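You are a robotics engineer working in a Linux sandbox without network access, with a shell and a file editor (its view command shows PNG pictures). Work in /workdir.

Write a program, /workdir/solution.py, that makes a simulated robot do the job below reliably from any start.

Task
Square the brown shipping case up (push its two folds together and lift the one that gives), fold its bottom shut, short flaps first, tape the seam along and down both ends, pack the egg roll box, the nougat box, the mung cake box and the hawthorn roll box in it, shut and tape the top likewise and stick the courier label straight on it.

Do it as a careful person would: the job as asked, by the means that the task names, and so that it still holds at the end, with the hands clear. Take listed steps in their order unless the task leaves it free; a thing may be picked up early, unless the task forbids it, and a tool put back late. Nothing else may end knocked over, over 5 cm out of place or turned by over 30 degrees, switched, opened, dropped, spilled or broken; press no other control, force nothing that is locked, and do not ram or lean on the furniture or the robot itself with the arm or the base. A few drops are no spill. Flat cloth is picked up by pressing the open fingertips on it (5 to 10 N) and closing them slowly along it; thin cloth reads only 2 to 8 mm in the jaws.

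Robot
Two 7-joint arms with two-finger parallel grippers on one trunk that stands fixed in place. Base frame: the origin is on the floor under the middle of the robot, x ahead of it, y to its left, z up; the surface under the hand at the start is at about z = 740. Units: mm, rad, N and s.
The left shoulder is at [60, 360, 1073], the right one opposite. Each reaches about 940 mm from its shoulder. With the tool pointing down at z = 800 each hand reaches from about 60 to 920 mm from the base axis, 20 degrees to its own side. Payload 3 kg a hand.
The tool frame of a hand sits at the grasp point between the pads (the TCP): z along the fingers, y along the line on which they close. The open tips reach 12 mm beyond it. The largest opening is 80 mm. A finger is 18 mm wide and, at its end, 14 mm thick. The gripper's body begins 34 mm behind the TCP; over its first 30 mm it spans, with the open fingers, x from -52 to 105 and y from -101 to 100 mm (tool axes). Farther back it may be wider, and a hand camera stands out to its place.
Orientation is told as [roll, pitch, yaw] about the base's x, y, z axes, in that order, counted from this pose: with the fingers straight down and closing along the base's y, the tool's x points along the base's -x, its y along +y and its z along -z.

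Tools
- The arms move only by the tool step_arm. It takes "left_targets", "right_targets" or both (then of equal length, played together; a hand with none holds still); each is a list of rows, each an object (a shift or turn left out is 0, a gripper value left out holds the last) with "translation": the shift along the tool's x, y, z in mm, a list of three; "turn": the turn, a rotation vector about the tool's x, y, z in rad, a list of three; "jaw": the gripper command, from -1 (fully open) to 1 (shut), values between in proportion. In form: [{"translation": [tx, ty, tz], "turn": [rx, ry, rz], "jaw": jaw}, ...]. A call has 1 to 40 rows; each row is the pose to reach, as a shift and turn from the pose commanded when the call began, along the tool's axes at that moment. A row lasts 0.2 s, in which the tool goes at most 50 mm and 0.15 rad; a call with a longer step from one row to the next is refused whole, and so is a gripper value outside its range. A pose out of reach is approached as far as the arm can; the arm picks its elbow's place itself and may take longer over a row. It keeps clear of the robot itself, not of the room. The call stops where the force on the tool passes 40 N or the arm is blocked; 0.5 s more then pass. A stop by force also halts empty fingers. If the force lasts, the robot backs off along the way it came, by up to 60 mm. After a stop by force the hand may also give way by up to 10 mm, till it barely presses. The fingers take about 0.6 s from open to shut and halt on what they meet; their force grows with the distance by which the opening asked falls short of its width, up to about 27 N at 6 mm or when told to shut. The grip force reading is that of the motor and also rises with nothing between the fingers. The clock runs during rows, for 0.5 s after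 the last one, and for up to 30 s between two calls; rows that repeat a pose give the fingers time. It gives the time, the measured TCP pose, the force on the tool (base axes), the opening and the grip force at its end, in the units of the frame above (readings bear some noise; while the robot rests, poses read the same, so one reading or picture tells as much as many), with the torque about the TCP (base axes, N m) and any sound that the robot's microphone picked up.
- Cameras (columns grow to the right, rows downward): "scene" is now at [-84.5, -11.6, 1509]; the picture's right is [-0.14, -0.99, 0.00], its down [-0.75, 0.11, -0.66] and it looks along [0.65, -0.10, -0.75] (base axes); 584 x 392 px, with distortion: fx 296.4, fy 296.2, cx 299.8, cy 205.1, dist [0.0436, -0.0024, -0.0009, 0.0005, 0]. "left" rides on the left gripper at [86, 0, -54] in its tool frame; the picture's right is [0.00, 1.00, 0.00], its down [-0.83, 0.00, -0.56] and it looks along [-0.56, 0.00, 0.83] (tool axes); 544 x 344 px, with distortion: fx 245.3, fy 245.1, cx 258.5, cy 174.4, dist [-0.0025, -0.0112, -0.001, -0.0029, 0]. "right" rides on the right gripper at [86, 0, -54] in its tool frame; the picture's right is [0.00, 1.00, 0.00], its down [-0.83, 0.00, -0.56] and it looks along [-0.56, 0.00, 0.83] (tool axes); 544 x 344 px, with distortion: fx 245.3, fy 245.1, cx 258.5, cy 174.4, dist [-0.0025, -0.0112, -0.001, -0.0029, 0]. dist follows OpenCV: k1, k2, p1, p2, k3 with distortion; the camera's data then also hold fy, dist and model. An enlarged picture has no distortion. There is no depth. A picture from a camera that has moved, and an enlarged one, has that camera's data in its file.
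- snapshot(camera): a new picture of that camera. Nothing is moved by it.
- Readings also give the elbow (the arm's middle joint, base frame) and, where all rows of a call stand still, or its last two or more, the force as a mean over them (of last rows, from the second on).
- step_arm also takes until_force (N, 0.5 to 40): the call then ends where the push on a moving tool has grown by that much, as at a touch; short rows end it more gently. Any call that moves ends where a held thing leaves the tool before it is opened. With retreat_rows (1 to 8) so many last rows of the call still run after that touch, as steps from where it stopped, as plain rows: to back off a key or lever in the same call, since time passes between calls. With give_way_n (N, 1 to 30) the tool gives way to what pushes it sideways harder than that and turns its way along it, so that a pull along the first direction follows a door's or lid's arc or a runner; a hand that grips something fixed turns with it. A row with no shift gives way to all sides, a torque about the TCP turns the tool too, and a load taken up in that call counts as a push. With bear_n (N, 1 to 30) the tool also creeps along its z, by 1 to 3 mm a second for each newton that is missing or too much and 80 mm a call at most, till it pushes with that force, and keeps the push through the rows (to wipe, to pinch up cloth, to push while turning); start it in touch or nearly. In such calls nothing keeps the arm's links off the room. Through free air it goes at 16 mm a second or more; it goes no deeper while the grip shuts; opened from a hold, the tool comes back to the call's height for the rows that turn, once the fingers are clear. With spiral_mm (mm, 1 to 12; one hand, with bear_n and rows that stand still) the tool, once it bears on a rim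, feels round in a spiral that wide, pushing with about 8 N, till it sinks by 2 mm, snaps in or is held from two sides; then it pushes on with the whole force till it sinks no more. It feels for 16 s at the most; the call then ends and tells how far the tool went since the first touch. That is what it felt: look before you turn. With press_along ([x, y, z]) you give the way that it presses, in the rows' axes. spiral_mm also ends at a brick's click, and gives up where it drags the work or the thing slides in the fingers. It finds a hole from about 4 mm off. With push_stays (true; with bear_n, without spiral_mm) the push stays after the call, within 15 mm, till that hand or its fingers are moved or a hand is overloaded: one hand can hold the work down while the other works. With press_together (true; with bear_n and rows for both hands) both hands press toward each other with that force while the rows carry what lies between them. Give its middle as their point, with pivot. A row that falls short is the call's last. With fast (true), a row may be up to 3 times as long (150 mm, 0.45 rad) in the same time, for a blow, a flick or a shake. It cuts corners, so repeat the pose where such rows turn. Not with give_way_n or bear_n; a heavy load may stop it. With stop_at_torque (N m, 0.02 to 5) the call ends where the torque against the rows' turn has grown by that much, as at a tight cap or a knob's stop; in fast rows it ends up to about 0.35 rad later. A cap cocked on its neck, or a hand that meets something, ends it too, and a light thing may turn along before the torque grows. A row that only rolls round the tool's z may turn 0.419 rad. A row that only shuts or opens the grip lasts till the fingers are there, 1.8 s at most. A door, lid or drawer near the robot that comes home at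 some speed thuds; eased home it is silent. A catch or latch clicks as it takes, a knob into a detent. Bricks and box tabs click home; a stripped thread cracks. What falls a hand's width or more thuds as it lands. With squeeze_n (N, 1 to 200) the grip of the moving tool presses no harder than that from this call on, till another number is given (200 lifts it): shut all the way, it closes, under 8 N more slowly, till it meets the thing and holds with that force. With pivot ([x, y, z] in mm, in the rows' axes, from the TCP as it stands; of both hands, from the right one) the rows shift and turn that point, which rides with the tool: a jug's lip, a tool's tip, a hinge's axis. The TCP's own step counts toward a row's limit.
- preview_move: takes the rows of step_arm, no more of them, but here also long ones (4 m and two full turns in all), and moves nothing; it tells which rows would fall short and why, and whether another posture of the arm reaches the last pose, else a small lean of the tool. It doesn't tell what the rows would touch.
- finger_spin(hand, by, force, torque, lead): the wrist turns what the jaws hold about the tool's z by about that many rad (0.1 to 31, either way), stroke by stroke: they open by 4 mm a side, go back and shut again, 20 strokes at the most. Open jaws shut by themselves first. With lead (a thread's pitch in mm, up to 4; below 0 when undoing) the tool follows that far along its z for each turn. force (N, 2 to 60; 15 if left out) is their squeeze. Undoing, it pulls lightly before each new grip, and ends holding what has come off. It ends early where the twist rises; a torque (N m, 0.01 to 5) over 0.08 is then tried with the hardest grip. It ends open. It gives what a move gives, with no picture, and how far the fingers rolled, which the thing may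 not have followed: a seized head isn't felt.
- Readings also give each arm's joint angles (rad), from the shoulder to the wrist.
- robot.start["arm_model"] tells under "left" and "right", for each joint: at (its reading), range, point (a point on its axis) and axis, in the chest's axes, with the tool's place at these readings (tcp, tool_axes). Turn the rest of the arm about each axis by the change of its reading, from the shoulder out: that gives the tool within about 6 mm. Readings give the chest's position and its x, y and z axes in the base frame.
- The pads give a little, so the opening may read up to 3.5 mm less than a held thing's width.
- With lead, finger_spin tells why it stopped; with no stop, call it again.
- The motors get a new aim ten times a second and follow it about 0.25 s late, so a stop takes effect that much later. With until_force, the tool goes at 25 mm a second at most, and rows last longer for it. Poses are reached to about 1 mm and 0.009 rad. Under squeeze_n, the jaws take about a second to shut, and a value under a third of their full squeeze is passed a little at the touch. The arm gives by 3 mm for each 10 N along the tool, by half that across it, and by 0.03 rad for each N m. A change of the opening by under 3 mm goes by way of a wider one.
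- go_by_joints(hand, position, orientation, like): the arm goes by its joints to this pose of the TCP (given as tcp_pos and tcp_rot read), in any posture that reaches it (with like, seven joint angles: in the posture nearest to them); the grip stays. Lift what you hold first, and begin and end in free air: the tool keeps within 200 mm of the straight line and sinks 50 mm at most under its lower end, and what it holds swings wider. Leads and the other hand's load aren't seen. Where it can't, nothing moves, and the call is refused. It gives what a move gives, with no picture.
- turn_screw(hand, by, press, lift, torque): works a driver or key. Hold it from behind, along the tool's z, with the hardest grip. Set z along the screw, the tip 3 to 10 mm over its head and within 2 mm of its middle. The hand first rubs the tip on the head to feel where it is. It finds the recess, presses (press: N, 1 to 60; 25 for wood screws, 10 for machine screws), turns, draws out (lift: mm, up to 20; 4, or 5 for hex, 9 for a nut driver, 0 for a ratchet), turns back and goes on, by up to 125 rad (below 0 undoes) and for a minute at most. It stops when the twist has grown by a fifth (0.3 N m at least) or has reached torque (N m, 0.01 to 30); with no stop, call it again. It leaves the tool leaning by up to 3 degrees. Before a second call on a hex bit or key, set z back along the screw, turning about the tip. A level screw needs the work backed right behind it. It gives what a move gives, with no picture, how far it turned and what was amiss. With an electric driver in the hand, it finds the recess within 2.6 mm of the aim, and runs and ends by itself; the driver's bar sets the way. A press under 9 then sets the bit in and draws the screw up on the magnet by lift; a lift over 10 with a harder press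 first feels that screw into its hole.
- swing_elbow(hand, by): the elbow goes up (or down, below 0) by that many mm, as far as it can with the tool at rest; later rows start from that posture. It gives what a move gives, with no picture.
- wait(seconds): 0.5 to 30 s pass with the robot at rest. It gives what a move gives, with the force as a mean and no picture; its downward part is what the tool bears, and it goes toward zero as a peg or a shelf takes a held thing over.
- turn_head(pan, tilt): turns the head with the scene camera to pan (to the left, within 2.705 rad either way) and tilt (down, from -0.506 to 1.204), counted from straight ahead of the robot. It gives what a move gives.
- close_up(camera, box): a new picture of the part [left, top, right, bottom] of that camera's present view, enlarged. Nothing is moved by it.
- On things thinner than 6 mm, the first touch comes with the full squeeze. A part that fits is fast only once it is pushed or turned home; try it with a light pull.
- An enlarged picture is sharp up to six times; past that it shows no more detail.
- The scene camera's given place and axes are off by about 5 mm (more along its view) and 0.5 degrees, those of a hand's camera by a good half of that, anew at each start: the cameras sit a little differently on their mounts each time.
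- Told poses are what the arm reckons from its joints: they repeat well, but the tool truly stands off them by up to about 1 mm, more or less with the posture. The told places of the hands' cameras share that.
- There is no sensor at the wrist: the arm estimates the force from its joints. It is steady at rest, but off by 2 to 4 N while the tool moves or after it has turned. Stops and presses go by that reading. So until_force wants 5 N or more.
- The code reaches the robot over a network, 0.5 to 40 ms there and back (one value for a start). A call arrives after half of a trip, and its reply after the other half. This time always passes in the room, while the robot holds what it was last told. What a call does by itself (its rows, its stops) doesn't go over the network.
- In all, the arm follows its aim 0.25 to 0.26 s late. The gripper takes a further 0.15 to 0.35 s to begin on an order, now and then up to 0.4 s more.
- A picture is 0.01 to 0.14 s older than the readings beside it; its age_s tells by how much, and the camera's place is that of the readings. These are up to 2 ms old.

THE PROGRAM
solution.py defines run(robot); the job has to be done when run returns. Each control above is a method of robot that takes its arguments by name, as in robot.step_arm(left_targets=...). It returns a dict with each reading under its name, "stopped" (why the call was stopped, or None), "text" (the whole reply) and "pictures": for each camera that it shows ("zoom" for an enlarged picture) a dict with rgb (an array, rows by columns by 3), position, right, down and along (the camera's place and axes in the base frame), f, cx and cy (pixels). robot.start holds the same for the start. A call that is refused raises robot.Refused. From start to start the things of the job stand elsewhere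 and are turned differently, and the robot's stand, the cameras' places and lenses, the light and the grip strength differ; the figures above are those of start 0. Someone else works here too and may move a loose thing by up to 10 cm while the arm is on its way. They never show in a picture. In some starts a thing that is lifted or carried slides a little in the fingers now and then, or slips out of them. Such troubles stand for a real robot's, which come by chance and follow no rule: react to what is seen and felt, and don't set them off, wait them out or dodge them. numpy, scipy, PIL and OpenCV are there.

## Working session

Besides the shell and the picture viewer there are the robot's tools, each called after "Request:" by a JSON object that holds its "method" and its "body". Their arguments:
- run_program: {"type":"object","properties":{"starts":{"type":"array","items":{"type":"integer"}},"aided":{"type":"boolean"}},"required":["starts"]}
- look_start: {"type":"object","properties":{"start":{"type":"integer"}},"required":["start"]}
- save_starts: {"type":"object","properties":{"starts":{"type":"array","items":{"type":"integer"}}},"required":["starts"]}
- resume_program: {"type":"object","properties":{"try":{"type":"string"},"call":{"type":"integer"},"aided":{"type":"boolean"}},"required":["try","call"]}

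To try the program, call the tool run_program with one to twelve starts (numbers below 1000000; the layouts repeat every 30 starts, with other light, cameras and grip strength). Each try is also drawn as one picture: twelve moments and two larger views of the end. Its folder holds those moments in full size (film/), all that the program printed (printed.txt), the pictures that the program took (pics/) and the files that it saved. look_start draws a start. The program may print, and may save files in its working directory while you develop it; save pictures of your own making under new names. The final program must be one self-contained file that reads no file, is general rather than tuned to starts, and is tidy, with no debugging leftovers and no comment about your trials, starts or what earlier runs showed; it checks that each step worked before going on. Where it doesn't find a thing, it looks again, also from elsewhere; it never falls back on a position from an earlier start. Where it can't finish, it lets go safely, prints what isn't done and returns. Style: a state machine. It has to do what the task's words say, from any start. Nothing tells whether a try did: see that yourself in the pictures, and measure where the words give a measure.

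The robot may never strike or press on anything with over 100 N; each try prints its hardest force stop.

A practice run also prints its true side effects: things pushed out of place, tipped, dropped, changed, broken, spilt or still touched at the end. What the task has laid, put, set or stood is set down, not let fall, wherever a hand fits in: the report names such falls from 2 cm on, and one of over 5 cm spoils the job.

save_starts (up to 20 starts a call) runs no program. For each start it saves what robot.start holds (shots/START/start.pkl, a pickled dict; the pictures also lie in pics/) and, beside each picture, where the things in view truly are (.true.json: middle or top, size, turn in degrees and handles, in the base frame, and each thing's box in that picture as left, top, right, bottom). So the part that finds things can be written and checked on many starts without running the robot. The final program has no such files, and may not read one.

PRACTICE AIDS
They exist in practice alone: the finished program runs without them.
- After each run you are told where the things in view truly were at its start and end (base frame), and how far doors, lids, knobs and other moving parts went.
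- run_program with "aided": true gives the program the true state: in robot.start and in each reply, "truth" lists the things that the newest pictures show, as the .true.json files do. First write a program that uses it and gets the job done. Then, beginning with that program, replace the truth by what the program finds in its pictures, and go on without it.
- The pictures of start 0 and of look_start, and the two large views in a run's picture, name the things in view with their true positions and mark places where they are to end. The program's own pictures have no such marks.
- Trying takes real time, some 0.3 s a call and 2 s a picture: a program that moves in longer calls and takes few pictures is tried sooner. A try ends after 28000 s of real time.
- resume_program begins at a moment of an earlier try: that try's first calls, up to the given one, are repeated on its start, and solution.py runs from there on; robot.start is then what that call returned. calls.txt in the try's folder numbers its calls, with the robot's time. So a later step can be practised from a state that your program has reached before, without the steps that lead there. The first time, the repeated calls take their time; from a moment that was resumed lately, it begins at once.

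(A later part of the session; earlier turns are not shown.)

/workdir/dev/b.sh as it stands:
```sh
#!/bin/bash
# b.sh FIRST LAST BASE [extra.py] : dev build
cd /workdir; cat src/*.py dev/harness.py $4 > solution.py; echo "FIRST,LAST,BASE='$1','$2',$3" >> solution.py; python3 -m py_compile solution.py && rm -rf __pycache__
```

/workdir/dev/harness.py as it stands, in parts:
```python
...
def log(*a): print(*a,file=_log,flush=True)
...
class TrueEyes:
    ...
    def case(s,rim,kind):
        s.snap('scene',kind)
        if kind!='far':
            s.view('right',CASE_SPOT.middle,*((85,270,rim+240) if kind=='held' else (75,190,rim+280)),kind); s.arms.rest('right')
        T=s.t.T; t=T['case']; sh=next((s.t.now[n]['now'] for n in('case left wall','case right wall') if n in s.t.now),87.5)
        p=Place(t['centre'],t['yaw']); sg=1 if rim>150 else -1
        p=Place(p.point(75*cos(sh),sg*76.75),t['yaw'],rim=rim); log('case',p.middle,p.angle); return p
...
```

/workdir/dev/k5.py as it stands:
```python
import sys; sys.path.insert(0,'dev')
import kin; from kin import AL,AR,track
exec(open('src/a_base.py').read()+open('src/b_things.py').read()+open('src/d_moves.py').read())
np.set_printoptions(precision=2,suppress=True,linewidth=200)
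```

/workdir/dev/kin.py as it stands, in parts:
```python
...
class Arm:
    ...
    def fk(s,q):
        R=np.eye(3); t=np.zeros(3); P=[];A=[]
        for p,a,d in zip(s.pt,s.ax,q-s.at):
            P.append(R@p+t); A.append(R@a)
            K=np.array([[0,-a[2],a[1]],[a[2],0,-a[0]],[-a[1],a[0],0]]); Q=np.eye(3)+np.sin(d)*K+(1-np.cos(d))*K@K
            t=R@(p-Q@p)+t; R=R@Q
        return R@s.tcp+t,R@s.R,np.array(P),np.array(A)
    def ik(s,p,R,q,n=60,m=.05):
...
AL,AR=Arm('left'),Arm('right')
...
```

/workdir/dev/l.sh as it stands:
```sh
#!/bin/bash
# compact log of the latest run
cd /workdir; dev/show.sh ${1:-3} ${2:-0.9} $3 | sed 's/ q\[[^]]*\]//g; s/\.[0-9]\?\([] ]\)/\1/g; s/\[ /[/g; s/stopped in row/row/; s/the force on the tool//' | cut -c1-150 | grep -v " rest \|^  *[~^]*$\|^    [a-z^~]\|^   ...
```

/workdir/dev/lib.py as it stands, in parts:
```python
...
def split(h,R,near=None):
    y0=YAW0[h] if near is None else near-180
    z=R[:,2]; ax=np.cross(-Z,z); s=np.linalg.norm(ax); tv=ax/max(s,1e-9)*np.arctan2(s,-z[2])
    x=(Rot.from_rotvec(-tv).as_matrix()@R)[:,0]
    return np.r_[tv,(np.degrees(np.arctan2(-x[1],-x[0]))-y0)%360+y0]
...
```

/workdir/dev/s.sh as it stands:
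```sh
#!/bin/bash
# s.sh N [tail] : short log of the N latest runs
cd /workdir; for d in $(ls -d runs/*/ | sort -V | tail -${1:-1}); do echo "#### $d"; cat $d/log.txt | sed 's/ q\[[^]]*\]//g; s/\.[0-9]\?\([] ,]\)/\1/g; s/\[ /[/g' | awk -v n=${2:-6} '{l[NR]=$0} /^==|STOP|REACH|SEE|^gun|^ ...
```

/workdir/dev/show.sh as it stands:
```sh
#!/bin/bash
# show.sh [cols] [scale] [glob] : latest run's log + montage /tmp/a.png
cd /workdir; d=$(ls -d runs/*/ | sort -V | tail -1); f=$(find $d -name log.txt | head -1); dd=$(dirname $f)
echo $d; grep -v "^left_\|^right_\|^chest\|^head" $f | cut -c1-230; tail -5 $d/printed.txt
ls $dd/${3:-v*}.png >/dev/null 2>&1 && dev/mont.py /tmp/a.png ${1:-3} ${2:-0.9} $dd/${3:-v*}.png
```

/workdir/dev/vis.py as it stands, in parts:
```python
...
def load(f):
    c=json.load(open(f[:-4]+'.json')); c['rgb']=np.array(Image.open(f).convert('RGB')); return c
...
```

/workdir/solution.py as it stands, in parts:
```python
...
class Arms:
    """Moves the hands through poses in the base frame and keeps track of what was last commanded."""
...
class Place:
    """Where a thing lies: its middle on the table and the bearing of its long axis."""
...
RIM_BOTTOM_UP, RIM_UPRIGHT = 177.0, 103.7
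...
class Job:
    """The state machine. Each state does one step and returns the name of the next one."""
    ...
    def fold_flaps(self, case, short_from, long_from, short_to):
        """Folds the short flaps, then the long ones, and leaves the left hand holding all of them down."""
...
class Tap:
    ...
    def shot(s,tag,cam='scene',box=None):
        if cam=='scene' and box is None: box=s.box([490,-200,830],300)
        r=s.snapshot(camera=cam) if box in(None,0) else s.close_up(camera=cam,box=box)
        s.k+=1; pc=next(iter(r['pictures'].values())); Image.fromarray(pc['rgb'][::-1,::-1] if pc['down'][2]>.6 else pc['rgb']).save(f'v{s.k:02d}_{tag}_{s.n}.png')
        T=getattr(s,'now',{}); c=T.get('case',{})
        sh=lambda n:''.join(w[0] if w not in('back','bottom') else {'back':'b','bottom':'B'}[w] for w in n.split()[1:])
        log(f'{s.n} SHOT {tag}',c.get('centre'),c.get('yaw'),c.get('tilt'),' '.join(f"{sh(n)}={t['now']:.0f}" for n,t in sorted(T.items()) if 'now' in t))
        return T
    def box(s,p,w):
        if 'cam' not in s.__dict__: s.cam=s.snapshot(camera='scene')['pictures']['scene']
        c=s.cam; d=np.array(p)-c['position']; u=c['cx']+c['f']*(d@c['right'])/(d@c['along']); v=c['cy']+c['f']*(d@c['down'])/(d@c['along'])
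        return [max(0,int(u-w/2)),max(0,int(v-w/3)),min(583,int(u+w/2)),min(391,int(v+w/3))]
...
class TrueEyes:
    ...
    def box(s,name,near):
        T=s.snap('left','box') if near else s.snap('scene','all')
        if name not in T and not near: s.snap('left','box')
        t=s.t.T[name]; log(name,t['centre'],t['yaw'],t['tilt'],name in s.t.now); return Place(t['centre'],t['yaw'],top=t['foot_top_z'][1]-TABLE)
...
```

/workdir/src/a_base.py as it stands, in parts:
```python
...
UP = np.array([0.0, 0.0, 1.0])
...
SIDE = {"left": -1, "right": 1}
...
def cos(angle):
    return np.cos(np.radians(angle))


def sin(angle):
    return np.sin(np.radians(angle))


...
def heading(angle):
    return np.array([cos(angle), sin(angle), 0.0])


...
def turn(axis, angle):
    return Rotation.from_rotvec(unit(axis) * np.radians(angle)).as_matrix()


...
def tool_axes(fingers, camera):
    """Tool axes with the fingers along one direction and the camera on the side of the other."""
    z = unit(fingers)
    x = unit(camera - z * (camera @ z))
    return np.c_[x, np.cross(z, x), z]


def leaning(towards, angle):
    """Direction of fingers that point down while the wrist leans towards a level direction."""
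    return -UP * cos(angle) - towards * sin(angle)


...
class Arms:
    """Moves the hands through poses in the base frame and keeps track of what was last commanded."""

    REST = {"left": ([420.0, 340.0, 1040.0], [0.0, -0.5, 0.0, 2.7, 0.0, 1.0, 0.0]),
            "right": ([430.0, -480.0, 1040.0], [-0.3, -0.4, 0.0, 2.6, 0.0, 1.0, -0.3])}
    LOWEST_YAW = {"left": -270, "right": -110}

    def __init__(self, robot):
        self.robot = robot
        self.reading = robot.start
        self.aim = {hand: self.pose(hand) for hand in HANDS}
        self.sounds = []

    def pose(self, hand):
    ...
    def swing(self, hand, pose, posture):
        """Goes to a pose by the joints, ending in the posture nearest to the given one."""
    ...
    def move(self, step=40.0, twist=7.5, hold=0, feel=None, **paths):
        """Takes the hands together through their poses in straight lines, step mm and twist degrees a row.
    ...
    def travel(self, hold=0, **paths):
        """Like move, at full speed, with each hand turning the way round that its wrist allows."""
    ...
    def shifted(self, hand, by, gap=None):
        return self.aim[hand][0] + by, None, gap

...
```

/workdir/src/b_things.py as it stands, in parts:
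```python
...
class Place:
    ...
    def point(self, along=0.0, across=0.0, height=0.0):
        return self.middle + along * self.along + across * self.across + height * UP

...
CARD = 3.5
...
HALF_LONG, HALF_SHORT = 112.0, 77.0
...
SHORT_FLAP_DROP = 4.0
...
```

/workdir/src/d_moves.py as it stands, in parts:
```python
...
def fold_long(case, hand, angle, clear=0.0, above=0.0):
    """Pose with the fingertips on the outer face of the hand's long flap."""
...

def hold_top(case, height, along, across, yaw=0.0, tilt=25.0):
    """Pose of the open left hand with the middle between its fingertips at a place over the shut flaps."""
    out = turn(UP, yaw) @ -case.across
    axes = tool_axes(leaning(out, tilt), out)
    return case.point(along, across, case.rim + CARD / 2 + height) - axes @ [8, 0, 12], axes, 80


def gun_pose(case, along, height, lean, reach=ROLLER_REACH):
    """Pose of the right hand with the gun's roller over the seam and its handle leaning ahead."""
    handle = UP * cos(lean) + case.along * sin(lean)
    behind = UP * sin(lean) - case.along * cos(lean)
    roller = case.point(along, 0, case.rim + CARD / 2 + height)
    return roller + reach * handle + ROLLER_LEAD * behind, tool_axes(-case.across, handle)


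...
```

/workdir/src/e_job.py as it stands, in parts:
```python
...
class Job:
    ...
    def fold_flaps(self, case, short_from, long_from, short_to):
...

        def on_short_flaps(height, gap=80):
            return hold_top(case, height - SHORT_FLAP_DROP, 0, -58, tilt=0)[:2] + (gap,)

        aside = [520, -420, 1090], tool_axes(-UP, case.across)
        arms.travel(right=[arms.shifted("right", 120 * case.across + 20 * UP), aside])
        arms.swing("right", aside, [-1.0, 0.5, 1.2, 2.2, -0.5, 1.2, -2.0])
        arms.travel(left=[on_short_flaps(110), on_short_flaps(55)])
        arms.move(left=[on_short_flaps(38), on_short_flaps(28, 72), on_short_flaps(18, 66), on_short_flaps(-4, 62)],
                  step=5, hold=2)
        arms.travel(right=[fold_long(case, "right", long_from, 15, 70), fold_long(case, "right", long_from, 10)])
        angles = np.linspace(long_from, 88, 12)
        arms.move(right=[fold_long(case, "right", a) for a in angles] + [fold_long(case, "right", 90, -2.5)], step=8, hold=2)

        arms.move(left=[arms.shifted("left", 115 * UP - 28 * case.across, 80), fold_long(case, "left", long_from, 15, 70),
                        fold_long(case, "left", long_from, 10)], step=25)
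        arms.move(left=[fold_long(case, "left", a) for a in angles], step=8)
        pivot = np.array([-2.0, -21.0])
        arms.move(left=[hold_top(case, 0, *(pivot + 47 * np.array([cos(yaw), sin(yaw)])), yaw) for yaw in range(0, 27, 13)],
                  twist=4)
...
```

View /tmp/a.png

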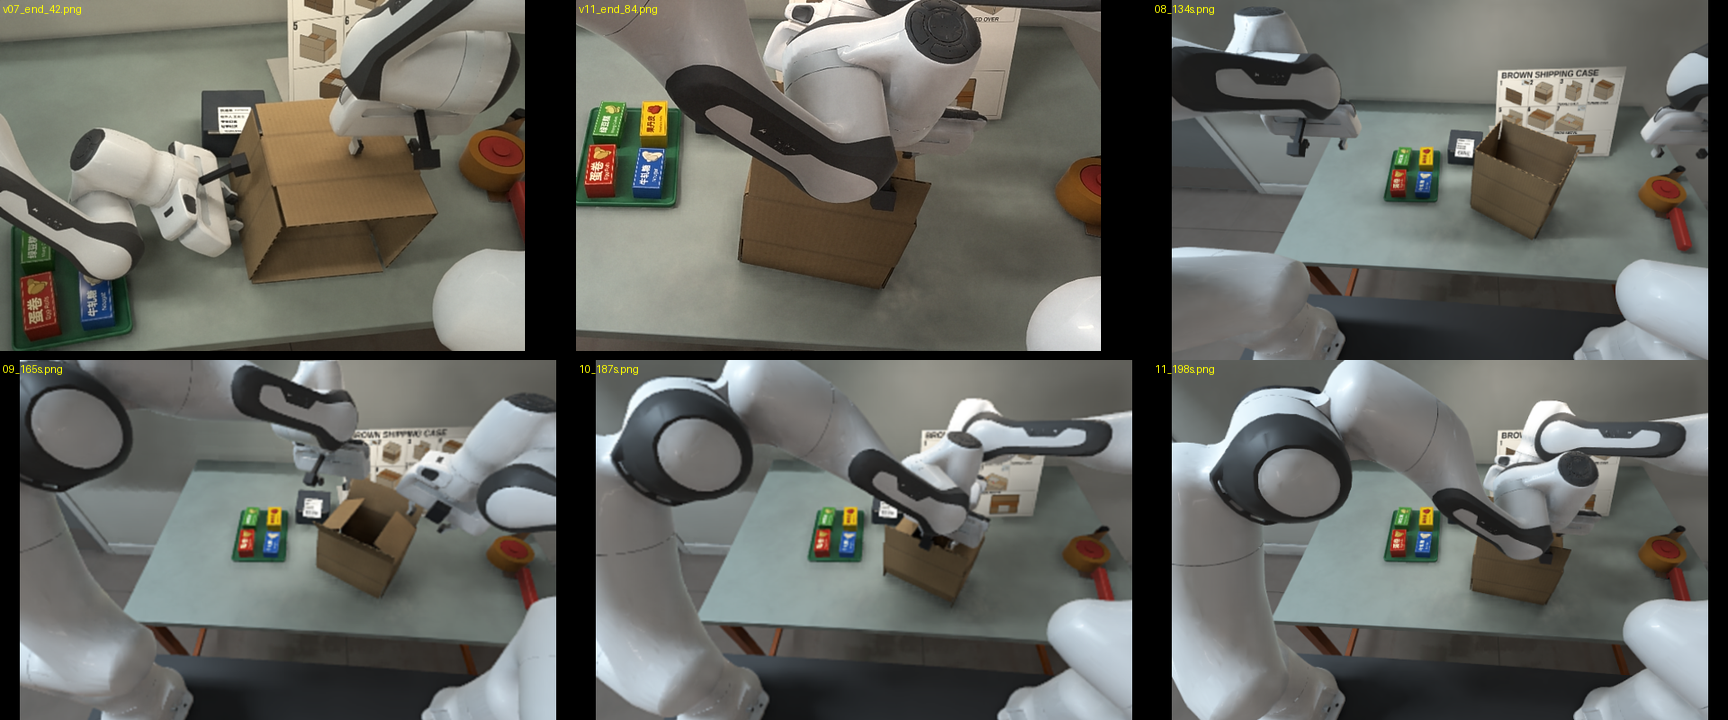

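```bash
cd /workdir
stat -c '%y %n' runs/066_start19/{solution.py,film.png,d*.pkl} runs/066_start4/{solution.py,film.png} | cut -c12-19,36-; grep -h "fold_flaps\|SHOT\|SEE" runs/054_start0/log.txt | sed 's/ q\[[^]]*\]//g' | head -16; grep -h "fold_flaps" runs/056_start0/log.txt | sed 's/ q\[[^]]*\]//g'
cat > dev/x9.py <<'E'
_mv=Arms.move
def mv(self,*a,**k):
    r=_mv(self,*a,**k)
    if WATCH: self.robot.shot('m','scene',self.robot.box([480,-160,880],150))
    return r
Arms.move=mv; WATCH=True
def trial(job):
    job.tap.shot('m','scene',job.tap.box([480,-160,880],150))
    job.fold_flaps(Place([480,-159],-120,rim=RIM_BOTTOM_UP),0,-34,120)
Job.trial=trial
E
dev/b.sh trial none 69 dev/x9.py
```

```text
12:56:47 runs/066_start19/solution.py
00:00:00 runs/066_start19/film.png
12:56:56 runs/066_start19/d004_gun_right.pkl
12:57:00 runs/066_start19/d006_gun_right.pkl
12:57:39 runs/066_start19/d018_blank_scene.pkl
12:57:43 runs/066_start19/d020_blank_right.pkl
12:58:13 runs/066_start19/d028_blank_scene.pkl
12:58:16 runs/066_start19/d030_blank_right.pkl
13:00:20 runs/066_start19/d048_tube_scene.pkl
13:00:23 runs/066_start19/d050_tube_right.pkl
13:01:18 runs/066_start19/d062_open_scene.pkl
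13:01:23 runs/066_start19/d064_open_right.pkl
12:56:48 runs/066_start4/solution.py
00:00:00 runs/066_start4/film.png
62 SHOT open [414.0, -118.0, 866.0] -121.0 90 bBf=0 btf=0 bw=90 fBf=0 rBf=-0 rtf=-0 rw=90
66 fold_flaps L[ 557.1 -24.4 1034.6] F[2. 2. 1.] g20 R[ 399.3 -292.3 1035.3] F[-2. -6. 2.] g20 
67 fold_flaps L[537. -58.2 895.9] F[1. 1. 5.] g80 R[ 419.1 -258.6 897. ] F[-2. -8. 6.] g80 
68 fold_flaps L[ 541. -50.9 1021.1] F[ 2. 1. -0.] g65 R[ 415.4 -265.4 1022.4] F[-4. -6. 0.] g65 
69 fold_flaps R[ 560.7 -353.3 1041.5] F[-2. -6. 3.] g65 
70 fold_flaps L[ 433.3 -132.1 981.3] F[ 1. -0. 0.] g80 
71 fold_flaps L[ 433.2 -131.9 922.5] F[2. 2. 5.] g62 
72 fold_flaps R[ 622.4 -185.9 969.6] F[-4. -7. 1.] g40 
73 fold_flaps R[ 531.6 -131.2 933.4] F[-4. -7. 8.] g40 
74 fold_flaps L[ 335.2 -125.9 969.3] F[2. 1. 1.] g80 
75 fold_flaps L[ 435. -186.1 937.3] F[-3. 4. 8.] g80 
76 fold_flaps L[ 456.5 -192.3 934.8] F[-3. 1. 5.] g80 
77 fold_flaps L[ 456.6 -192.5 933.5] F[-3. 2. 12.] g80 
78 SHOT pivot [413.0, -126.0, 866.0] -116.0 90 bBf=90 bw=93 fBf=90 lBf=90 ltf=0 lw=87 rBf=90 rtf=-0 rw=87
79 fold_flaps R[ 643.5 -198.7 1049.8] F[-2. -4. 2.] g40 
82 SHOT held [414.0, -126.0, 866.0] -116.0 90 bBf=90 bw=93 fBf=90 ftf=0 lBf=90 lw=87 rBf=90 rtf=-0 rw=87
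200 fold_flaps L[586.1 1.6 940.3] F[ 1. 0. -1.] g20 R[ 377.1 -321.4 941. ] F[-3. -3. 4.] g20 
201 fold_flaps L[544.6 -62.5 830. ] F[1. 0. 7.] g80 R[ 418.9 -257.4 830.5] F[-5. -6. 9.] g80 
202 fold_flaps L[549.4 -55. 946.7] F[ 0. 1. -1.] g65 R[ 413.8 -264.7 947.9] F[-3. -5. 3.] g65 
203 fold_flaps R[ 519.6 -420.2 1090.2] F[-2. -4. 2.] g65 
204 fold_flaps R[ 519.5 -420.4 1090.2] F[-2. -5. 2.] g65 
205 fold_flaps L[ 438.6 -133. 906.8] F[0. 0. 1.] g80 
206 fold_flaps L[ 439.3 -131.7 848.9] F[2. 0. 5.] g62 
207 fold_flaps R[ 631.7 -197.7 883.9] F[-4. -5. 2.] g40 
208 fold_flaps R[ 535.2 -134.3 859.3] F[-5. -5. 9.] g40 
209 fold_flaps L[ 333.2 -117.2 881.1] F[ 2. 0. -0.] g80 
210 fold_flaps L[ 439.5 -186.8 862.4] F[-3. 2. 7.] g80 
211 fold_flaps L[ 460.2 -193.4 860.2] F[-4. 0. 6.] g80 
212 fold_flaps L[ 460.1 -193.4 859.4] F[-4. 4. 12.] g80 
214 fold_flaps R[ 644.6 -206.1 977.3] F[-3. -5. 3.] g40 
```

Request:
{"method": "resume_program", "body": {"try": "066_start19", "call": 69, "aided": true}}

```text
start 19: the program ran to its end; ended at 201 s after 23 calls; force stops 1, the hardest at 40 N; side effects: order back bottom is still touched; order front bottom is still touched; picture: runs/067_start19/film.png
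truly, at the start (base frame, mm): brown shipping case middle [437.0, -72.0, 742.0], turned -100.0 degrees; egg roll box middle [535.0, 216.0, 767.0], turned 5.0 degrees; brown shipping case inside top [393.0, -64.0, 818.0], turned -100.0 degrees; nougat box middle [539.0, 132.0, 763.0], turned 0.0 degrees; mung cake box middle [653.0, 220.0, 765.0], turned -1.0 degrees; hawthorn roll box middle [656.0, 136.0, 766.0], turned 4.0 degrees; courier label middle [670.0, 0.0, 815.0], turned -93.0 degrees; brown shipping case back top flap middle [498.0, -235.0, 751.0], turned to 0.0 degrees (shut 90.0, open 0.0); brown shipping case front top flap middle [524.0, -88.0, 742.0], turned to 0.0 degrees (shut 90.0, open 0.0); brown shipping case left top flap middle [526.0, -52.0, 748.0], turned to 0.0 degrees (shut 90.0, open 0.0); brown shipping case back wall middle [411.0, -220.0, 751.0], turned to 178.0 degrees (shut 90.0, open 0.0); brown shipping case left wall middle [443.0, -38.0, 748.0], turned to 2.0 degrees (shut 90.0, open 0.0); green order tray middle [596.0, 176.0, 746.0], turned -88.0 degrees; label feeder middle [708.0, -2.0, 777.0], turned -93.0 degrees; shipping case leaflet middle [808.0, -313.0, 873.0], turned -86.0 degrees; red tape gun middle [513.0, -404.0, 769.0], turned -22.0 degrees
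truly, at the end (base frame, mm): brown shipping case middle [358.0, -137.0, 867.0], turned -98.0 degrees; egg roll box middle [535.0, 216.0, 767.0], turned 5.0 degrees; nougat box middle [539.0, 132.0, 763.0], turned 0.0 degrees; mung cake box middle [653.0, 220.0, 765.0], turned -1.0 degrees; hawthorn roll box middle [656.0, 136.0, 766.0], turned 4.0 degrees; courier label middle [670.0, 0.0, 815.0], turned -93.0 degrees; brown shipping case right bottom flap middle [423.0, -226.0, 931.0], turned to 61.7 degrees (shut 90.0, open 0.0); brown shipping case back bottom flap middle [508.0, -159.0, 955.0], turned to 4.4 degrees (shut 90.0, open 0.0); brown shipping case back wall middle [510.0, -159.0, 866.0], turned to 90.0 degrees (shut 90.0, open 0.0); brown shipping case right wall middle [418.0, -259.0, 867.0], turned to 90.0 degrees (shut 90.0, open 0.0); brown shipping case front bottom flap middle [362.0, -138.0, 956.0], turned to 5.4 degrees (shut 90.0, open 0.0); brown shipping case left bottom flap middle [446.0, -70.0, 932.0], turned to 60.1 degrees (shut 90.0, open 0.0); brown shipping case left wall middle [450.0, -38.0, 867.0], turned to 90.0 degrees (shut 90.0, open 0.0); brown shipping case back top flap middle [506.0, -159.0, 778.0], turned to 5.8 degrees (shut 90.0, open 0.0); brown shipping case right top flap middle [418.0, -259.0, 782.0], turned to 0.1 degrees (shut 90.0, open 0.0); brown shipping case left top flap middle [450.0, -37.0, 782.0], turned to -0.0 degrees (shut 90.0, open 0.0)
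truly, parts that move: brown shipping case back top flap turns from 90 (shut) to 0 (open) degrees: 0 at the start, -2.2 to 12.1 on the way, 5.8 at the end; brown shipping case front top flap turns from 90 (shut) to 0 (open) degrees: 0 at the start, 0 to 18.7 on the way, 6.1 at the end; brown shipping case left top flap turns from 90 (shut) to 0 (open) degrees: 0 at the start, 0 to 0 on the way, -0 at the end; brown shipping case back wall turns from 90 (shut) to 0 (open) degrees: 178 at the start, 45.8 to 178 on the way, 90 at the end; brown shipping case left wall turns from 90 (shut) to 0 (open) degrees: 2 at the start, 2 to 134.2 on the way, 90 at the end; brown shipping case back bottom flap turns from 90 (shut) to 0 (open) degrees: 0 at the start, -64.2 to 13.7 on the way, 4.4 at the end; brown shipping case front bottom flap turns from 90 (shut) to 0 (open) degrees: 0 at the start, -62.7 to 5.6 on the way, 5.4 at the end; brown shipping case left bottom flap turns from 90 (shut) to 0 (open) degrees: 0 at the start, 0 to 114.7 on the way, 60.1 at the end
```

```bash
cd /workdir && dev/l.sh 4 0.7 | tail -42
```

```text
runs/067_start19/
== trial from call 69
71 SHOT m [414.0, -121.0, 866] -120 90 bBf=-31 btf=0 bw=91 fBf=-30 ftf=0 lBf=0 lw=89 rBf=-0 rw=89
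72 fold_flaps L[558 -23 1034] F[1 0 0] g20 R[402 -294 1035] F[-2 2 4] g20 
73 mv L[538 -58 897 ] F[2 -0 5] g80 R[422 -261 896] F[-0 3 8] g80 
74 SHOT m [415.0, -118.0, 866] -120 90 bBf=-31 bw=91 fBf=-30 lBf=115 ltf=0 lw=89 rBf=118 rtf=-0 rw=89
75 mv L[542 -51 1021] F[1 -2 -0] g65 R[418 -267 1022] F[0 1 4] g65 
76 SHOT m [415.0, -117.0, 866] -120 90 bBf=-31 bw=91 fBf=-30 lBf=60 ltf=0 lw=89 rBf=62 rtf=-0 rw=89
77 fold_flaps R[521 -420 1090] F[-3 2 4] g65 
78 fold_flaps R[519 -419 1089] F[-2 1 5] g65 
79 fold_flaps L[436 -134 981] F[1 1 1] g80 
80 mv L[436 -135 924] F[-1 0 4] g61 
81 SHOT m [420.0, -111.0, 866] -120 90 bBf=-31 bw=93 fBf=-30 ftf=0 lBf=68 lw=87 rBf=93 rtf=-0 rw=87
82 fold_flaps R[623 -184 969] F[-1 4 6] g40 
83 mv R[536 -133 936] F[9 -1 19] g40 
84 SHOT m [376.0, -85.0, 862] -118 88 bBf=14 btf=-2 bw=93 fBf=0 ftf=19 lBf=69 lw=87 rBf=94 rtf=0 rw=87
85 mv L[339 -130 970] F[-0 -0 1] g80 
86 SHOT m [367.0, -78.0, 866] -120 90 bBf=2 btf=-2 bw=92 fBf=-14 ftf=6 lBf=60 ltf=-0 lw=88 rBf=65 rw=88
87 mv L[431 -189 947] F[-16 11 30] g80 
88 SHOT m [371.0, -90.0, 866] -117 90 bBf=5 btf=4 bw=90 fBf=6 lBf=60 ltf=-0 lw=90 rBf=62 rtf=0 rw=90
89 mv L[449 -199 947] F[-24 6 28] g80 
90 SHOT m [359.0, -135.0, 866] -99 91 bBf=5 btf=12 bw=90 fBf=6 lBf=60 lw=90 rBf=62 rtf=0 rw=90
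91 mv L[446 -202 948 ] F[-23 7 32] g80  STOP row 4 (left hand):  passed its limit at 40 N (the readings are from 
Traceback (most recent call last):
  File "solution.py", line 909, in trial
  File "solution.py", line 642, in fold_flaps
  File "solution.py", line 903, in mv
<run_path>.Setback: a move was cut short (row 4 (left hand):  passed its limit at 40 N (the readings are from after the stop); the commanded pose is n

92 SHOT end [358.0, -137.0, 867] -98 90 bBf=4 btf=6 bw=90 fBf=5 lBf=60 lw=90 rBf=62 rtf=0 rw=90
{'name': 'courier label', 'centre': [670.0, 0.0, 815], 'size': [60.0, 90.0, 0], 'yaw': -93.0, 'tilt': 0, 'foot_top_z': [814.0, 816]}
13:13:12
```

View /tmp/a.png

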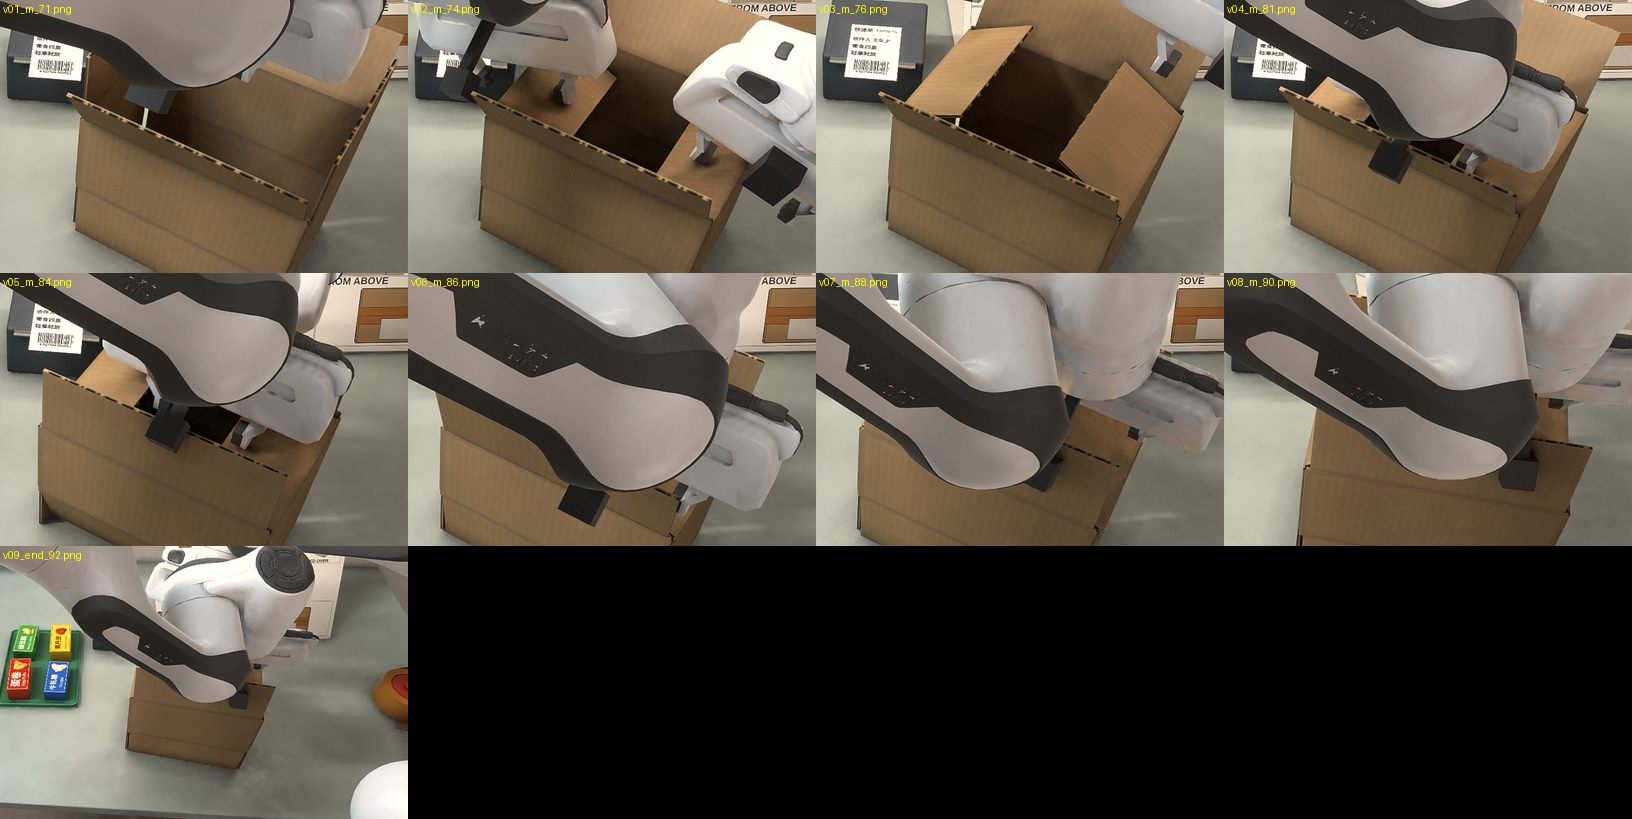

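```bash
cd /workdir
grep " square " runs/066_start4/log.txt | tail -2 | cut -c1-200;  grep " square " runs/066_start19/log.txt | tail -7 | cut -c1-200; python3 - <<'E'
exec(open('dev/k5.py').read())
import re,json,glob
l=[x for x in open('runs/066_start4/log.txt') if ' square ' in x][-1]
q=np.array(re.search(r'q\[([^]]*)\]',l).group(1).split(),float); x,R,P,A=AL.fk(q); print(x); print(np.c_[P,A])
for s in range(20):
    T={}
    for f in glob.glob(f'shots/{s}/pics/*.true.json'):
        for t in json.load(open(f))['things']: T[t['name']]=t
    print(s,[(int(t['centre'][0]),int(t['centre'][1])) for n,t in T.items() if n.endswith('box')])
E
```

```text
39 square L[ 470.1 -108.8 761.1] F[0. 0. 5.] g40 q[ 0.2 0.9 0.7 1.9 -0.8 0.6 -3.4] R[ 468.7 -437.3 774.2] F[-1. 0. -1.] g80 q[-0.6 0.4 0.4 2.6 -0. 0.2 -0.2] 
40 square L[ 472. -134.9 774.1] F[ 2. -2. -0.] g40 q[-0.1 1.3 0.8 1.9 -1.2 -0.2 -3.4] R[ 470.3 -363.9 905.3] F[-2. -3. 0.] g80 q[-0.6 -0.1 0.6 2.7 0.3 0.6 -0.3]  STOP stopped in row 36 (left hand): th
38 square L[ 469.3 -100.5 760.8] F[ 1. -0. 0.] g40 q[ 1.3 0.8 -0.5 1.9 0.8 0.5 1.8] R[ 463.5 -430.6 773.9] F[-1. 0. 1.] g80 q[-0.6 0.3 0.3 2.6 0.1 0.2 -0.3] 
39 square L[ 471.8 -124.3 767.9] F[ 2. 17. 7.] g40 q[0.7 0.7 0. 2. 2. 0.7 0.5] R[ 466.7 -335.2 907.9] F[ 0. -5. 20.] g80 q[-0.5 -0.1 0.5 2.7 0.3 0.6 -0.2] 
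40 square L[ 471.7 -124.4 767.9] F[ 2. 17. 7.] g40 q[0.7 0.7 0. 2. 2. 0.7 0.5] R[ 466.7 -335.1 907.9] F[ 0. -5. 20.] g80 q[-0.5 -0.1 0.5 2.7 0.3 0.6 -0.2] 
41 square L[469.4 -63.1 915.5] F[ 2. -3. -4.] g40 q[0.6 0.3 0. 2.3 1.8 0.7 0.7] 
42 square R[ 466.1 -227.7 867. ] F[-0. -0. 1.] g80 q[-0.4 0.1 0.7 2.6 -0.1 0.5 0.4] 
43 square R[ 465.2 -306.9 911.8] F[-1. 3. 12.] g79 q[-0.4 -0.1 0.5 2.7 0.3 0.6 -0.1] 
44 square R[ 463.5 -406.7 967.2] F[-1. -0. -1.] g80 q[-0.6 -0.3 0.4 2.6 0.3 0.8 -0.4] 
[ 459.38 -161.08  777.9 ]
[[  60.1   360.   1072.9     0.      0.     -1.  ]
 [  60.1   360.   1072.9    -0.1     1.      0.  ]
 [ 363.12  390.39 1157.41   -0.96   -0.1    -0.27]
 [ 384.28  333.04 1102.09    0.12    0.71   -0.69]
 [ 440.34   57.43  827.91    0.07    0.69    0.72]
 [ 440.34   57.43  827.91    0.97    0.13   -0.22]
 [ 460.99  -79.37  835.53    0.02    0.82    0.58]]
0 [(613, 237), (530, 229), (624, 119), (541, 111)]
1 [(569, 226), (485, 226), (569, 108), (485, 108)]
2 [(758, 6), (805, 75), (660, 72), (708, 141)]
3 [(496, 334), (418, 365), (452, 224), (374, 256)]
4 [(327, 180), (335, 97), (445, 191), (452, 107)]
5 [(652, 170), (590, 226), (574, 82), (511, 138)]
6 [(805, 77), (792, 160), (688, 59), (676, 142)]
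7 [(513, 72), (560, 141), (415, 138), (462, 207)]
8 [(610, 275), (679, 228), (676, 373), (746, 325)]
9 [(605, 164), (688, 157), (615, 282), (698, 275)]
10 [(633, 158), (589, 229), (533, 95), (489, 166)]
11 [(665, 208), (612, 273), (575, 133), (521, 197)]
12 [(466, 271), (421, 200), (566, 209), (522, 138)]
13 [(628, 230), (698, 277), (563, 328), (632, 375)]
14 [(503, 123), (563, 63), (587, 206), (646, 146)]
15 [(571, 351), (496, 313), (624, 245), (549, 207)]
16 [(624, 137), (568, 200), (536, 58), (480, 121)]
17 [(593, 333), (602, 249), (710, 345), (719, 262)]
18 [(659, 253), (608, 187), (752, 180), (701, 114)]
19 [(535, 216), (539, 132), (653, 220), (656, 136)]
```

```bash
cd /workdir && python3 - <<'E'
exec(open('dev/k5.py').read())
q=np.array([0.7,0.7,0.,2.,2.,0.7,0.5]); R=tool_axes(leaning(heading(90),58),heading(-90))
q,ok=AL.ik(np.array([471.8,-124.3,767.9]),R,q); x,R,P,A=AL.fk(q); print(ok,q); print(np.c_[P,A][3:])
E
python3 - <<'E'
p='/workdir/src/a_base.py'; s=open(p).read()
s=s.replace('{"left": -270, "right": -110}','{"left": -240, "right": -110}'); open(p,'w').write(s)
p='/workdir/src/d_moves.py'; s=open(p).read()
a=s.index('def hold_top'); b=s.index('def gun_pose')
s=s[:a]+'''def hold_top(case, hand, height, along, across, yaw=0.0, tilt=25.0, gap=80):
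    """Pose of a hand that leans to its own side, the middle between its fingertips at a place over the shut flaps."""
    out = turn(UP, yaw) @ case.across * SIDE[hand]
    axes = tool_axes(leaning(out, tilt), out)
    return case.point(along, across, case.rim + CARD / 2 + height) - axes @ [8, 0, 12], axes, gap


'''+s[b:]
open(p,'w').write(s)
p='/workdir/src/e_job.py'; s=open(p).read()
s=s.replace('hold_top(case, ','hold_top(case, "left", ')
a=s.index('        def on_short_flaps'); b=s.index('        angles = np.linspace(long_from, 88, 12)')
s=s[:a]+'''        # The flaps spring back too far for one hand to span them, so the right hand brings its flap down first.
        def on_own_flap(angle, above=0.0):
            return hold_top(case, "right", 55 * cos(angle) - SHORT_FLAP_DROP + above, HALF_LONG - 55 * sin(angle) - 14, 50, gap=0)

        def on_both_flaps(angle, above=0.0):
            return hold_top(case, "left", 60 * cos(angle) - SHORT_FLAP_DROP + above, 60 * sin(angle) - 58, -58, tilt=0)

        aside = [520, -420, 1090], tool_axes(-UP, case.across)
        arms.travel(right=[arms.shifted("right", 120 * case.across + 20 * UP), aside],
                    left=[(None, None), (case.point(-20, -130, case.rim + 150), *on_both_flaps(50)[1:])])
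        arms.swing("right", aside, [-1.0, 0.5, 1.2, 2.2, -0.5, 1.2, -2.0])
        arms.travel(right=[on_own_flap(45, 90), on_own_flap(45, 15)])
        arms.move(right=[on_own_flap(angle) for angle in (45, 60, 75, 94)], step=8, hold=1)
        arms.travel(left=[on_both_flaps(45, 60), on_both_flaps(45, 12)])
        arms.move(left=[on_both_flaps(angle) for angle in (45, 60, 75, 95)], step=6, hold=2)
        arms.move(right=[arms.shifted("right", 110 * UP + 6 * case.across), fold_long(case, "right", long_from, 15, 70),
                         fold_long(case, "right", long_from, 10)], step=25)
'''+s[b:]
open(p,'w').write(s)
E
sed -n '/def fold_flaps/,/# ----/p' src/e_job.py | tail -18; dev/b.sh trial none 69 dev/x9.py
```

```text
True [0.72 0.72 0.03 1.97 2.01 0.74 0.47]
[[ 261.2   178.21 1255.05    0.68    0.73   -0.02]
 [ 432.26    9.59  944.27   -0.3     0.31    0.9 ]
 [ 432.26    9.59  944.27   -0.89    0.24   -0.38]
 [ 471.75  -39.46  820.85   -0.      0.85    0.53]]
        arms.move(left=[on_both_flaps(angle) for angle in (45, 60, 75, 95)], step=6, hold=2)
        arms.move(right=[arms.shifted("right", 110 * UP + 6 * case.across), fold_long(case, "right", long_from, 15, 70),
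                         fold_long(case, "right", long_from, 10)], step=25)
        angles = np.linspace(long_from, 88, 12)
        arms.move(right=[fold_long(case, "right", a) for a in angles] + [fold_long(case, "right", 90, -2.5)], step=8, hold=2)

        arms.move(left=[arms.shifted("left", 115 * UP - 28 * case.across, 80), fold_long(case, "left", long_from, 15, 70),
                        fold_long(case, "left", long_from, 10)], step=25)
        arms.move(left=[fold_long(case, "left", a) for a in angles], step=8)
        pivot = np.array([-2.0, -21.0])
        arms.move(left=[hold_top(case, "left", 0, *(pivot + 47 * np.array([cos(yaw), sin(yaw)])), yaw) for yaw in range(0, 27, 13)],
                  twist=4)
        arms.move(left=arms.shifted("left", -4 * UP), step=2, hold=2)
        arms.move(right=[arms.shifted("right", 30 * UP + 20 * case.across), arms.shifted("right", 120 * UP + 130 * case.across)],
                  step=20)
        arms.rest("right")

    # ------------------------------------------------------------ taping
```

Request:
{"method": "resume_program", "body": {"try": "066_start19", "call": 69, "aided": true}}

```text
start 19: the program ran to its end; ended at 220 s after 32 calls; force stops 0; side effects: order back bottom is still touched; order front bottom is still touched; picture: runs/068_start19/film.png
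truly, at the start (base frame, mm): brown shipping case middle [437.0, -72.0, 742.0], turned -100.0 degrees; egg roll box middle [535.0, 216.0, 767.0], turned 5.0 degrees; brown shipping case inside top [393.0, -64.0, 818.0], turned -100.0 degrees; nougat box middle [539.0, 132.0, 763.0], turned 0.0 degrees; mung cake box middle [653.0, 220.0, 765.0], turned -1.0 degrees; hawthorn roll box middle [656.0, 136.0, 766.0], turned 4.0 degrees; courier label middle [670.0, 0.0, 815.0], turned -93.0 degrees; brown shipping case back top flap middle [498.0, -235.0, 751.0], turned to 0.0 degrees (shut 90.0, open 0.0); brown shipping case front top flap middle [524.0, -88.0, 742.0], turned to 0.0 degrees (shut 90.0, open 0.0); brown shipping case left top flap middle [526.0, -52.0, 748.0], turned to 0.0 degrees (shut 90.0, open 0.0); brown shipping case back wall middle [411.0, -220.0, 751.0], turned to 178.0 degrees (shut 90.0, open 0.0); brown shipping case left wall middle [443.0, -38.0, 748.0], turned to 2.0 degrees (shut 90.0, open 0.0); green order tray middle [596.0, 176.0, 746.0], turned -88.0 degrees; label feeder middle [708.0, -2.0, 777.0], turned -93.0 degrees; shipping case leaflet middle [808.0, -313.0, 873.0], turned -86.0 degrees; red tape gun middle [513.0, -404.0, 769.0], turned -22.0 degrees
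truly, at the end (base frame, mm): brown shipping case middle [420.0, -121.0, 866.0], turned -117.0 degrees; egg roll box middle [535.0, 216.0, 767.0], turned 5.0 degrees; brown shipping case inside top [489.0, -155.0, 911.0], turned -117.0 degrees; nougat box middle [539.0, 132.0, 763.0], turned 0.0 degrees; mung cake box middle [653.0, 220.0, 765.0], turned -1.0 degrees; hawthorn roll box middle [656.0, 136.0, 766.0], turned 4.0 degrees; courier label middle [670.0, 0.0, 815.0], turned -93.0 degrees; brown shipping case right bottom flap middle [455.0, -225.0, 913.0], turned to 89.7 degrees (shut 90.0, open 0.0); brown shipping case front bottom flap middle [454.0, -138.0, 917.0], turned to 90.0 degrees (shut 90.0, open 0.0); brown shipping case back bottom flap middle [520.0, -179.0, 917.0], turned to 89.9 degrees (shut 90.0, open 0.0); brown shipping case right wall middle [436.0, -258.0, 866.0], turned to 87.4 degrees (shut 90.0, open 0.0); brown shipping case back wall middle [554.0, -196.0, 866.0], turned to 92.6 degrees (shut 90.0, open 0.0); brown shipping case left bottom flap middle [519.0, -92.0, 913.0], turned to 89.7 degrees (shut 90.0, open 0.0); brown shipping case right top flap middle [436.0, -258.0, 781.0], turned to -0.0 degrees (shut 90.0, open 0.0); brown shipping case left wall middle [538.0, -59.0, 866.0], turned to 87.4 degrees (shut 90.0, open 0.0); brown shipping case front top flap middle [421.0, -121.0, 778.0], turned to 0.7 degrees (shut 90.0, open 0.0)
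truly, parts that move: brown shipping case back top flap turns from 90 (shut) to 0 (open) degrees: 0 at the start, 0 to 4.3 on the way, 4.3 at the end; brown shipping case front top flap turns from 90 (shut) to 0 (open) degrees: 0 at the start, 0 to 1.1 on the way, 0.7 at the end; brown shipping case left top flap turns from 90 (shut) to 0 (open) degrees: 0 at the start, 0 to 0 on the way, 0 at the end; brown shipping case back wall turns from 90 (shut) to 0 (open) degrees: 178 at the start, 91 to 178 on the way, 92.6 at the end; brown shipping case left wall turns from 90 (shut) to 0 (open) degrees: 2 at the start, 2 to 89 on the way, 87.4 at the end; brown shipping case front bottom flap turns from 90 (shut) to 0 (open) degrees: -29.9 at the start, -29.9 to 90 on the way, 90 at the end; brown shipping case back bottom flap turns from 90 (shut) to 0 (open) degrees: -30.8 at the start, -30.8 to 90.4 on the way, 89.9 at the end; brown shipping case left bottom flap turns from 90 (shut) to 0 (open) degrees: 0 at the start, 0 to 114.9 on the way, 89.7 at the end
```

```bash
cd /workdir && dev/l.sh 4 0.7 | tail -42
```

```text
runs/068_start19/
== trial from call 69
71 SHOT m [414.0, -121.0, 866] -120 90 bBf=-31 btf=0 bw=91 fBf=-30 ftf=0 lBf=0 lw=89 rBf=-0 rw=89
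72 fold_flaps L[558 -24 1034] F[0 0 -0] g20 R[402 -294 1035] F[-2 3 4] g20 
73 mv L[538 -58 896] F[2 1 5] g80 R[422 -260 897 ] F[0 2 8] g80 
74 SHOT m [416.0, -116.0, 866] -120 90 bBf=-31 bw=91 fBf=-30 lBf=115 ltf=0 lw=89 rBf=119 rtf=-0 rw=89
75 mv L[542 -51 1021] F[1 -1 -0] g65 R[418 -267 1022] F[0 1 4] g65 
76 SHOT m [416.0, -116.0, 866] -120 90 bBf=-31 bw=92 fBf=-30 lBf=60 ltf=0 lw=88 rBf=62 rtf=-0 rw=88
77 fold_flaps L[377 -76 1066] F[2 0 1] g80 R[521 -420 1090] F[-2 3 7] g65 
78 fold_flaps R[519 -420 1090 ] F[-1 1 5] g65 
79 fold_flaps R[491 -233 982] F[-2 3 7] g0 
80 mv R[499 -220 925] F[-3 4 7] g0 
81 SHOT m [417.0, -113.0, 866] -119 90 bBf=-31 btf=1 bw=93 fBf=-30 lBf=59 lw=87 rBf=94 rtf=-0 rw=87
82 fold_flaps L[444 -121 981] F[1 -0 -0] g80 
83 mv L[436 -135 922] F[1 0 4] g80 
84 SHOT m [417.0, -113.0, 866] -120 90 bBf=-31 btf=1 bw=93 fBf=-30 ftf=1 lBf=94 lw=87 rBf=95 rw=87
85 mv R[623 -184 970] F[-2 1 5] g40 
86 SHOT m [417.0, -113.0, 866] -120 90 bBf=-31 bw=93 fBf=-30 ftf=1 lBf=94 lw=87 rBf=95 rtf=-0 rw=87
87 mv R[531 -130 933] F[-2 -1 12] g40 
88 SHOT m [416.0, -113.0, 866] -119 90 bBf=90 btf=2 bw=93 fBf=-30 ftf=1 lBf=94 lw=87 rBf=95 rw=87
89 mv L[338 -130 970] F[-0 2 1] g80 
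90 SHOT m [416.0, -113.0, 866] -119 90 bBf=90 btf=2 bw=93 fBf=-30 lBf=90 ltf=0 lw=87 rBf=90 rw=87
91 mv L[439 -189 938] F[-1 4 6] g80 
92 SHOT m [421.0, -119.0, 866] -118 90 bBf=90 btf=4 bw=93 fBf=84 lBf=90 ltf=0 lw=87 rBf=90 rw=87
93 mv L[461 -194 935] F[-1 2 4] g80 
94 SHOT m [420.0, -121.0, 866] -117 90 bBf=90 bw=93 fBf=88 lBf=90 ltf=0 lw=87 rBf=90 rtf=-0 rw=87
95 mv L[461 -194 933] F[-1 1 6] g80 
96 SHOT m [420.0, -120.0, 866] -117 90 bBf=90 bw=93 fBf=90 lBf=90 ltf=0 lw=87 rBf=90 rtf=-0 rw=87
97 mv R[645 -196 1051 ] F[0 3 4] g40 
98 SHOT m [420.0, -121.0, 866] -117 90 bBf=90 bw=93 fBf=90 ftf=1 lBf=90 lw=87 rBf=90 rtf=-0 rw=87
== end at call 100
101 SHOT end [420.0, -121.0, 866] -117 90 bBf=90 bw=93 fBf=90 ftf=1 lBf=90 lw=87 rBf=90 rtf=-0 rw=87
{'name': 'courier label', 'centre': [670.0, 0.0, 815], 'size': [60.0, 90.0, 0], 'yaw': -93.0, 'tilt': 0, 'foot_top_z': [814.0, 816]}
13:20:18
```

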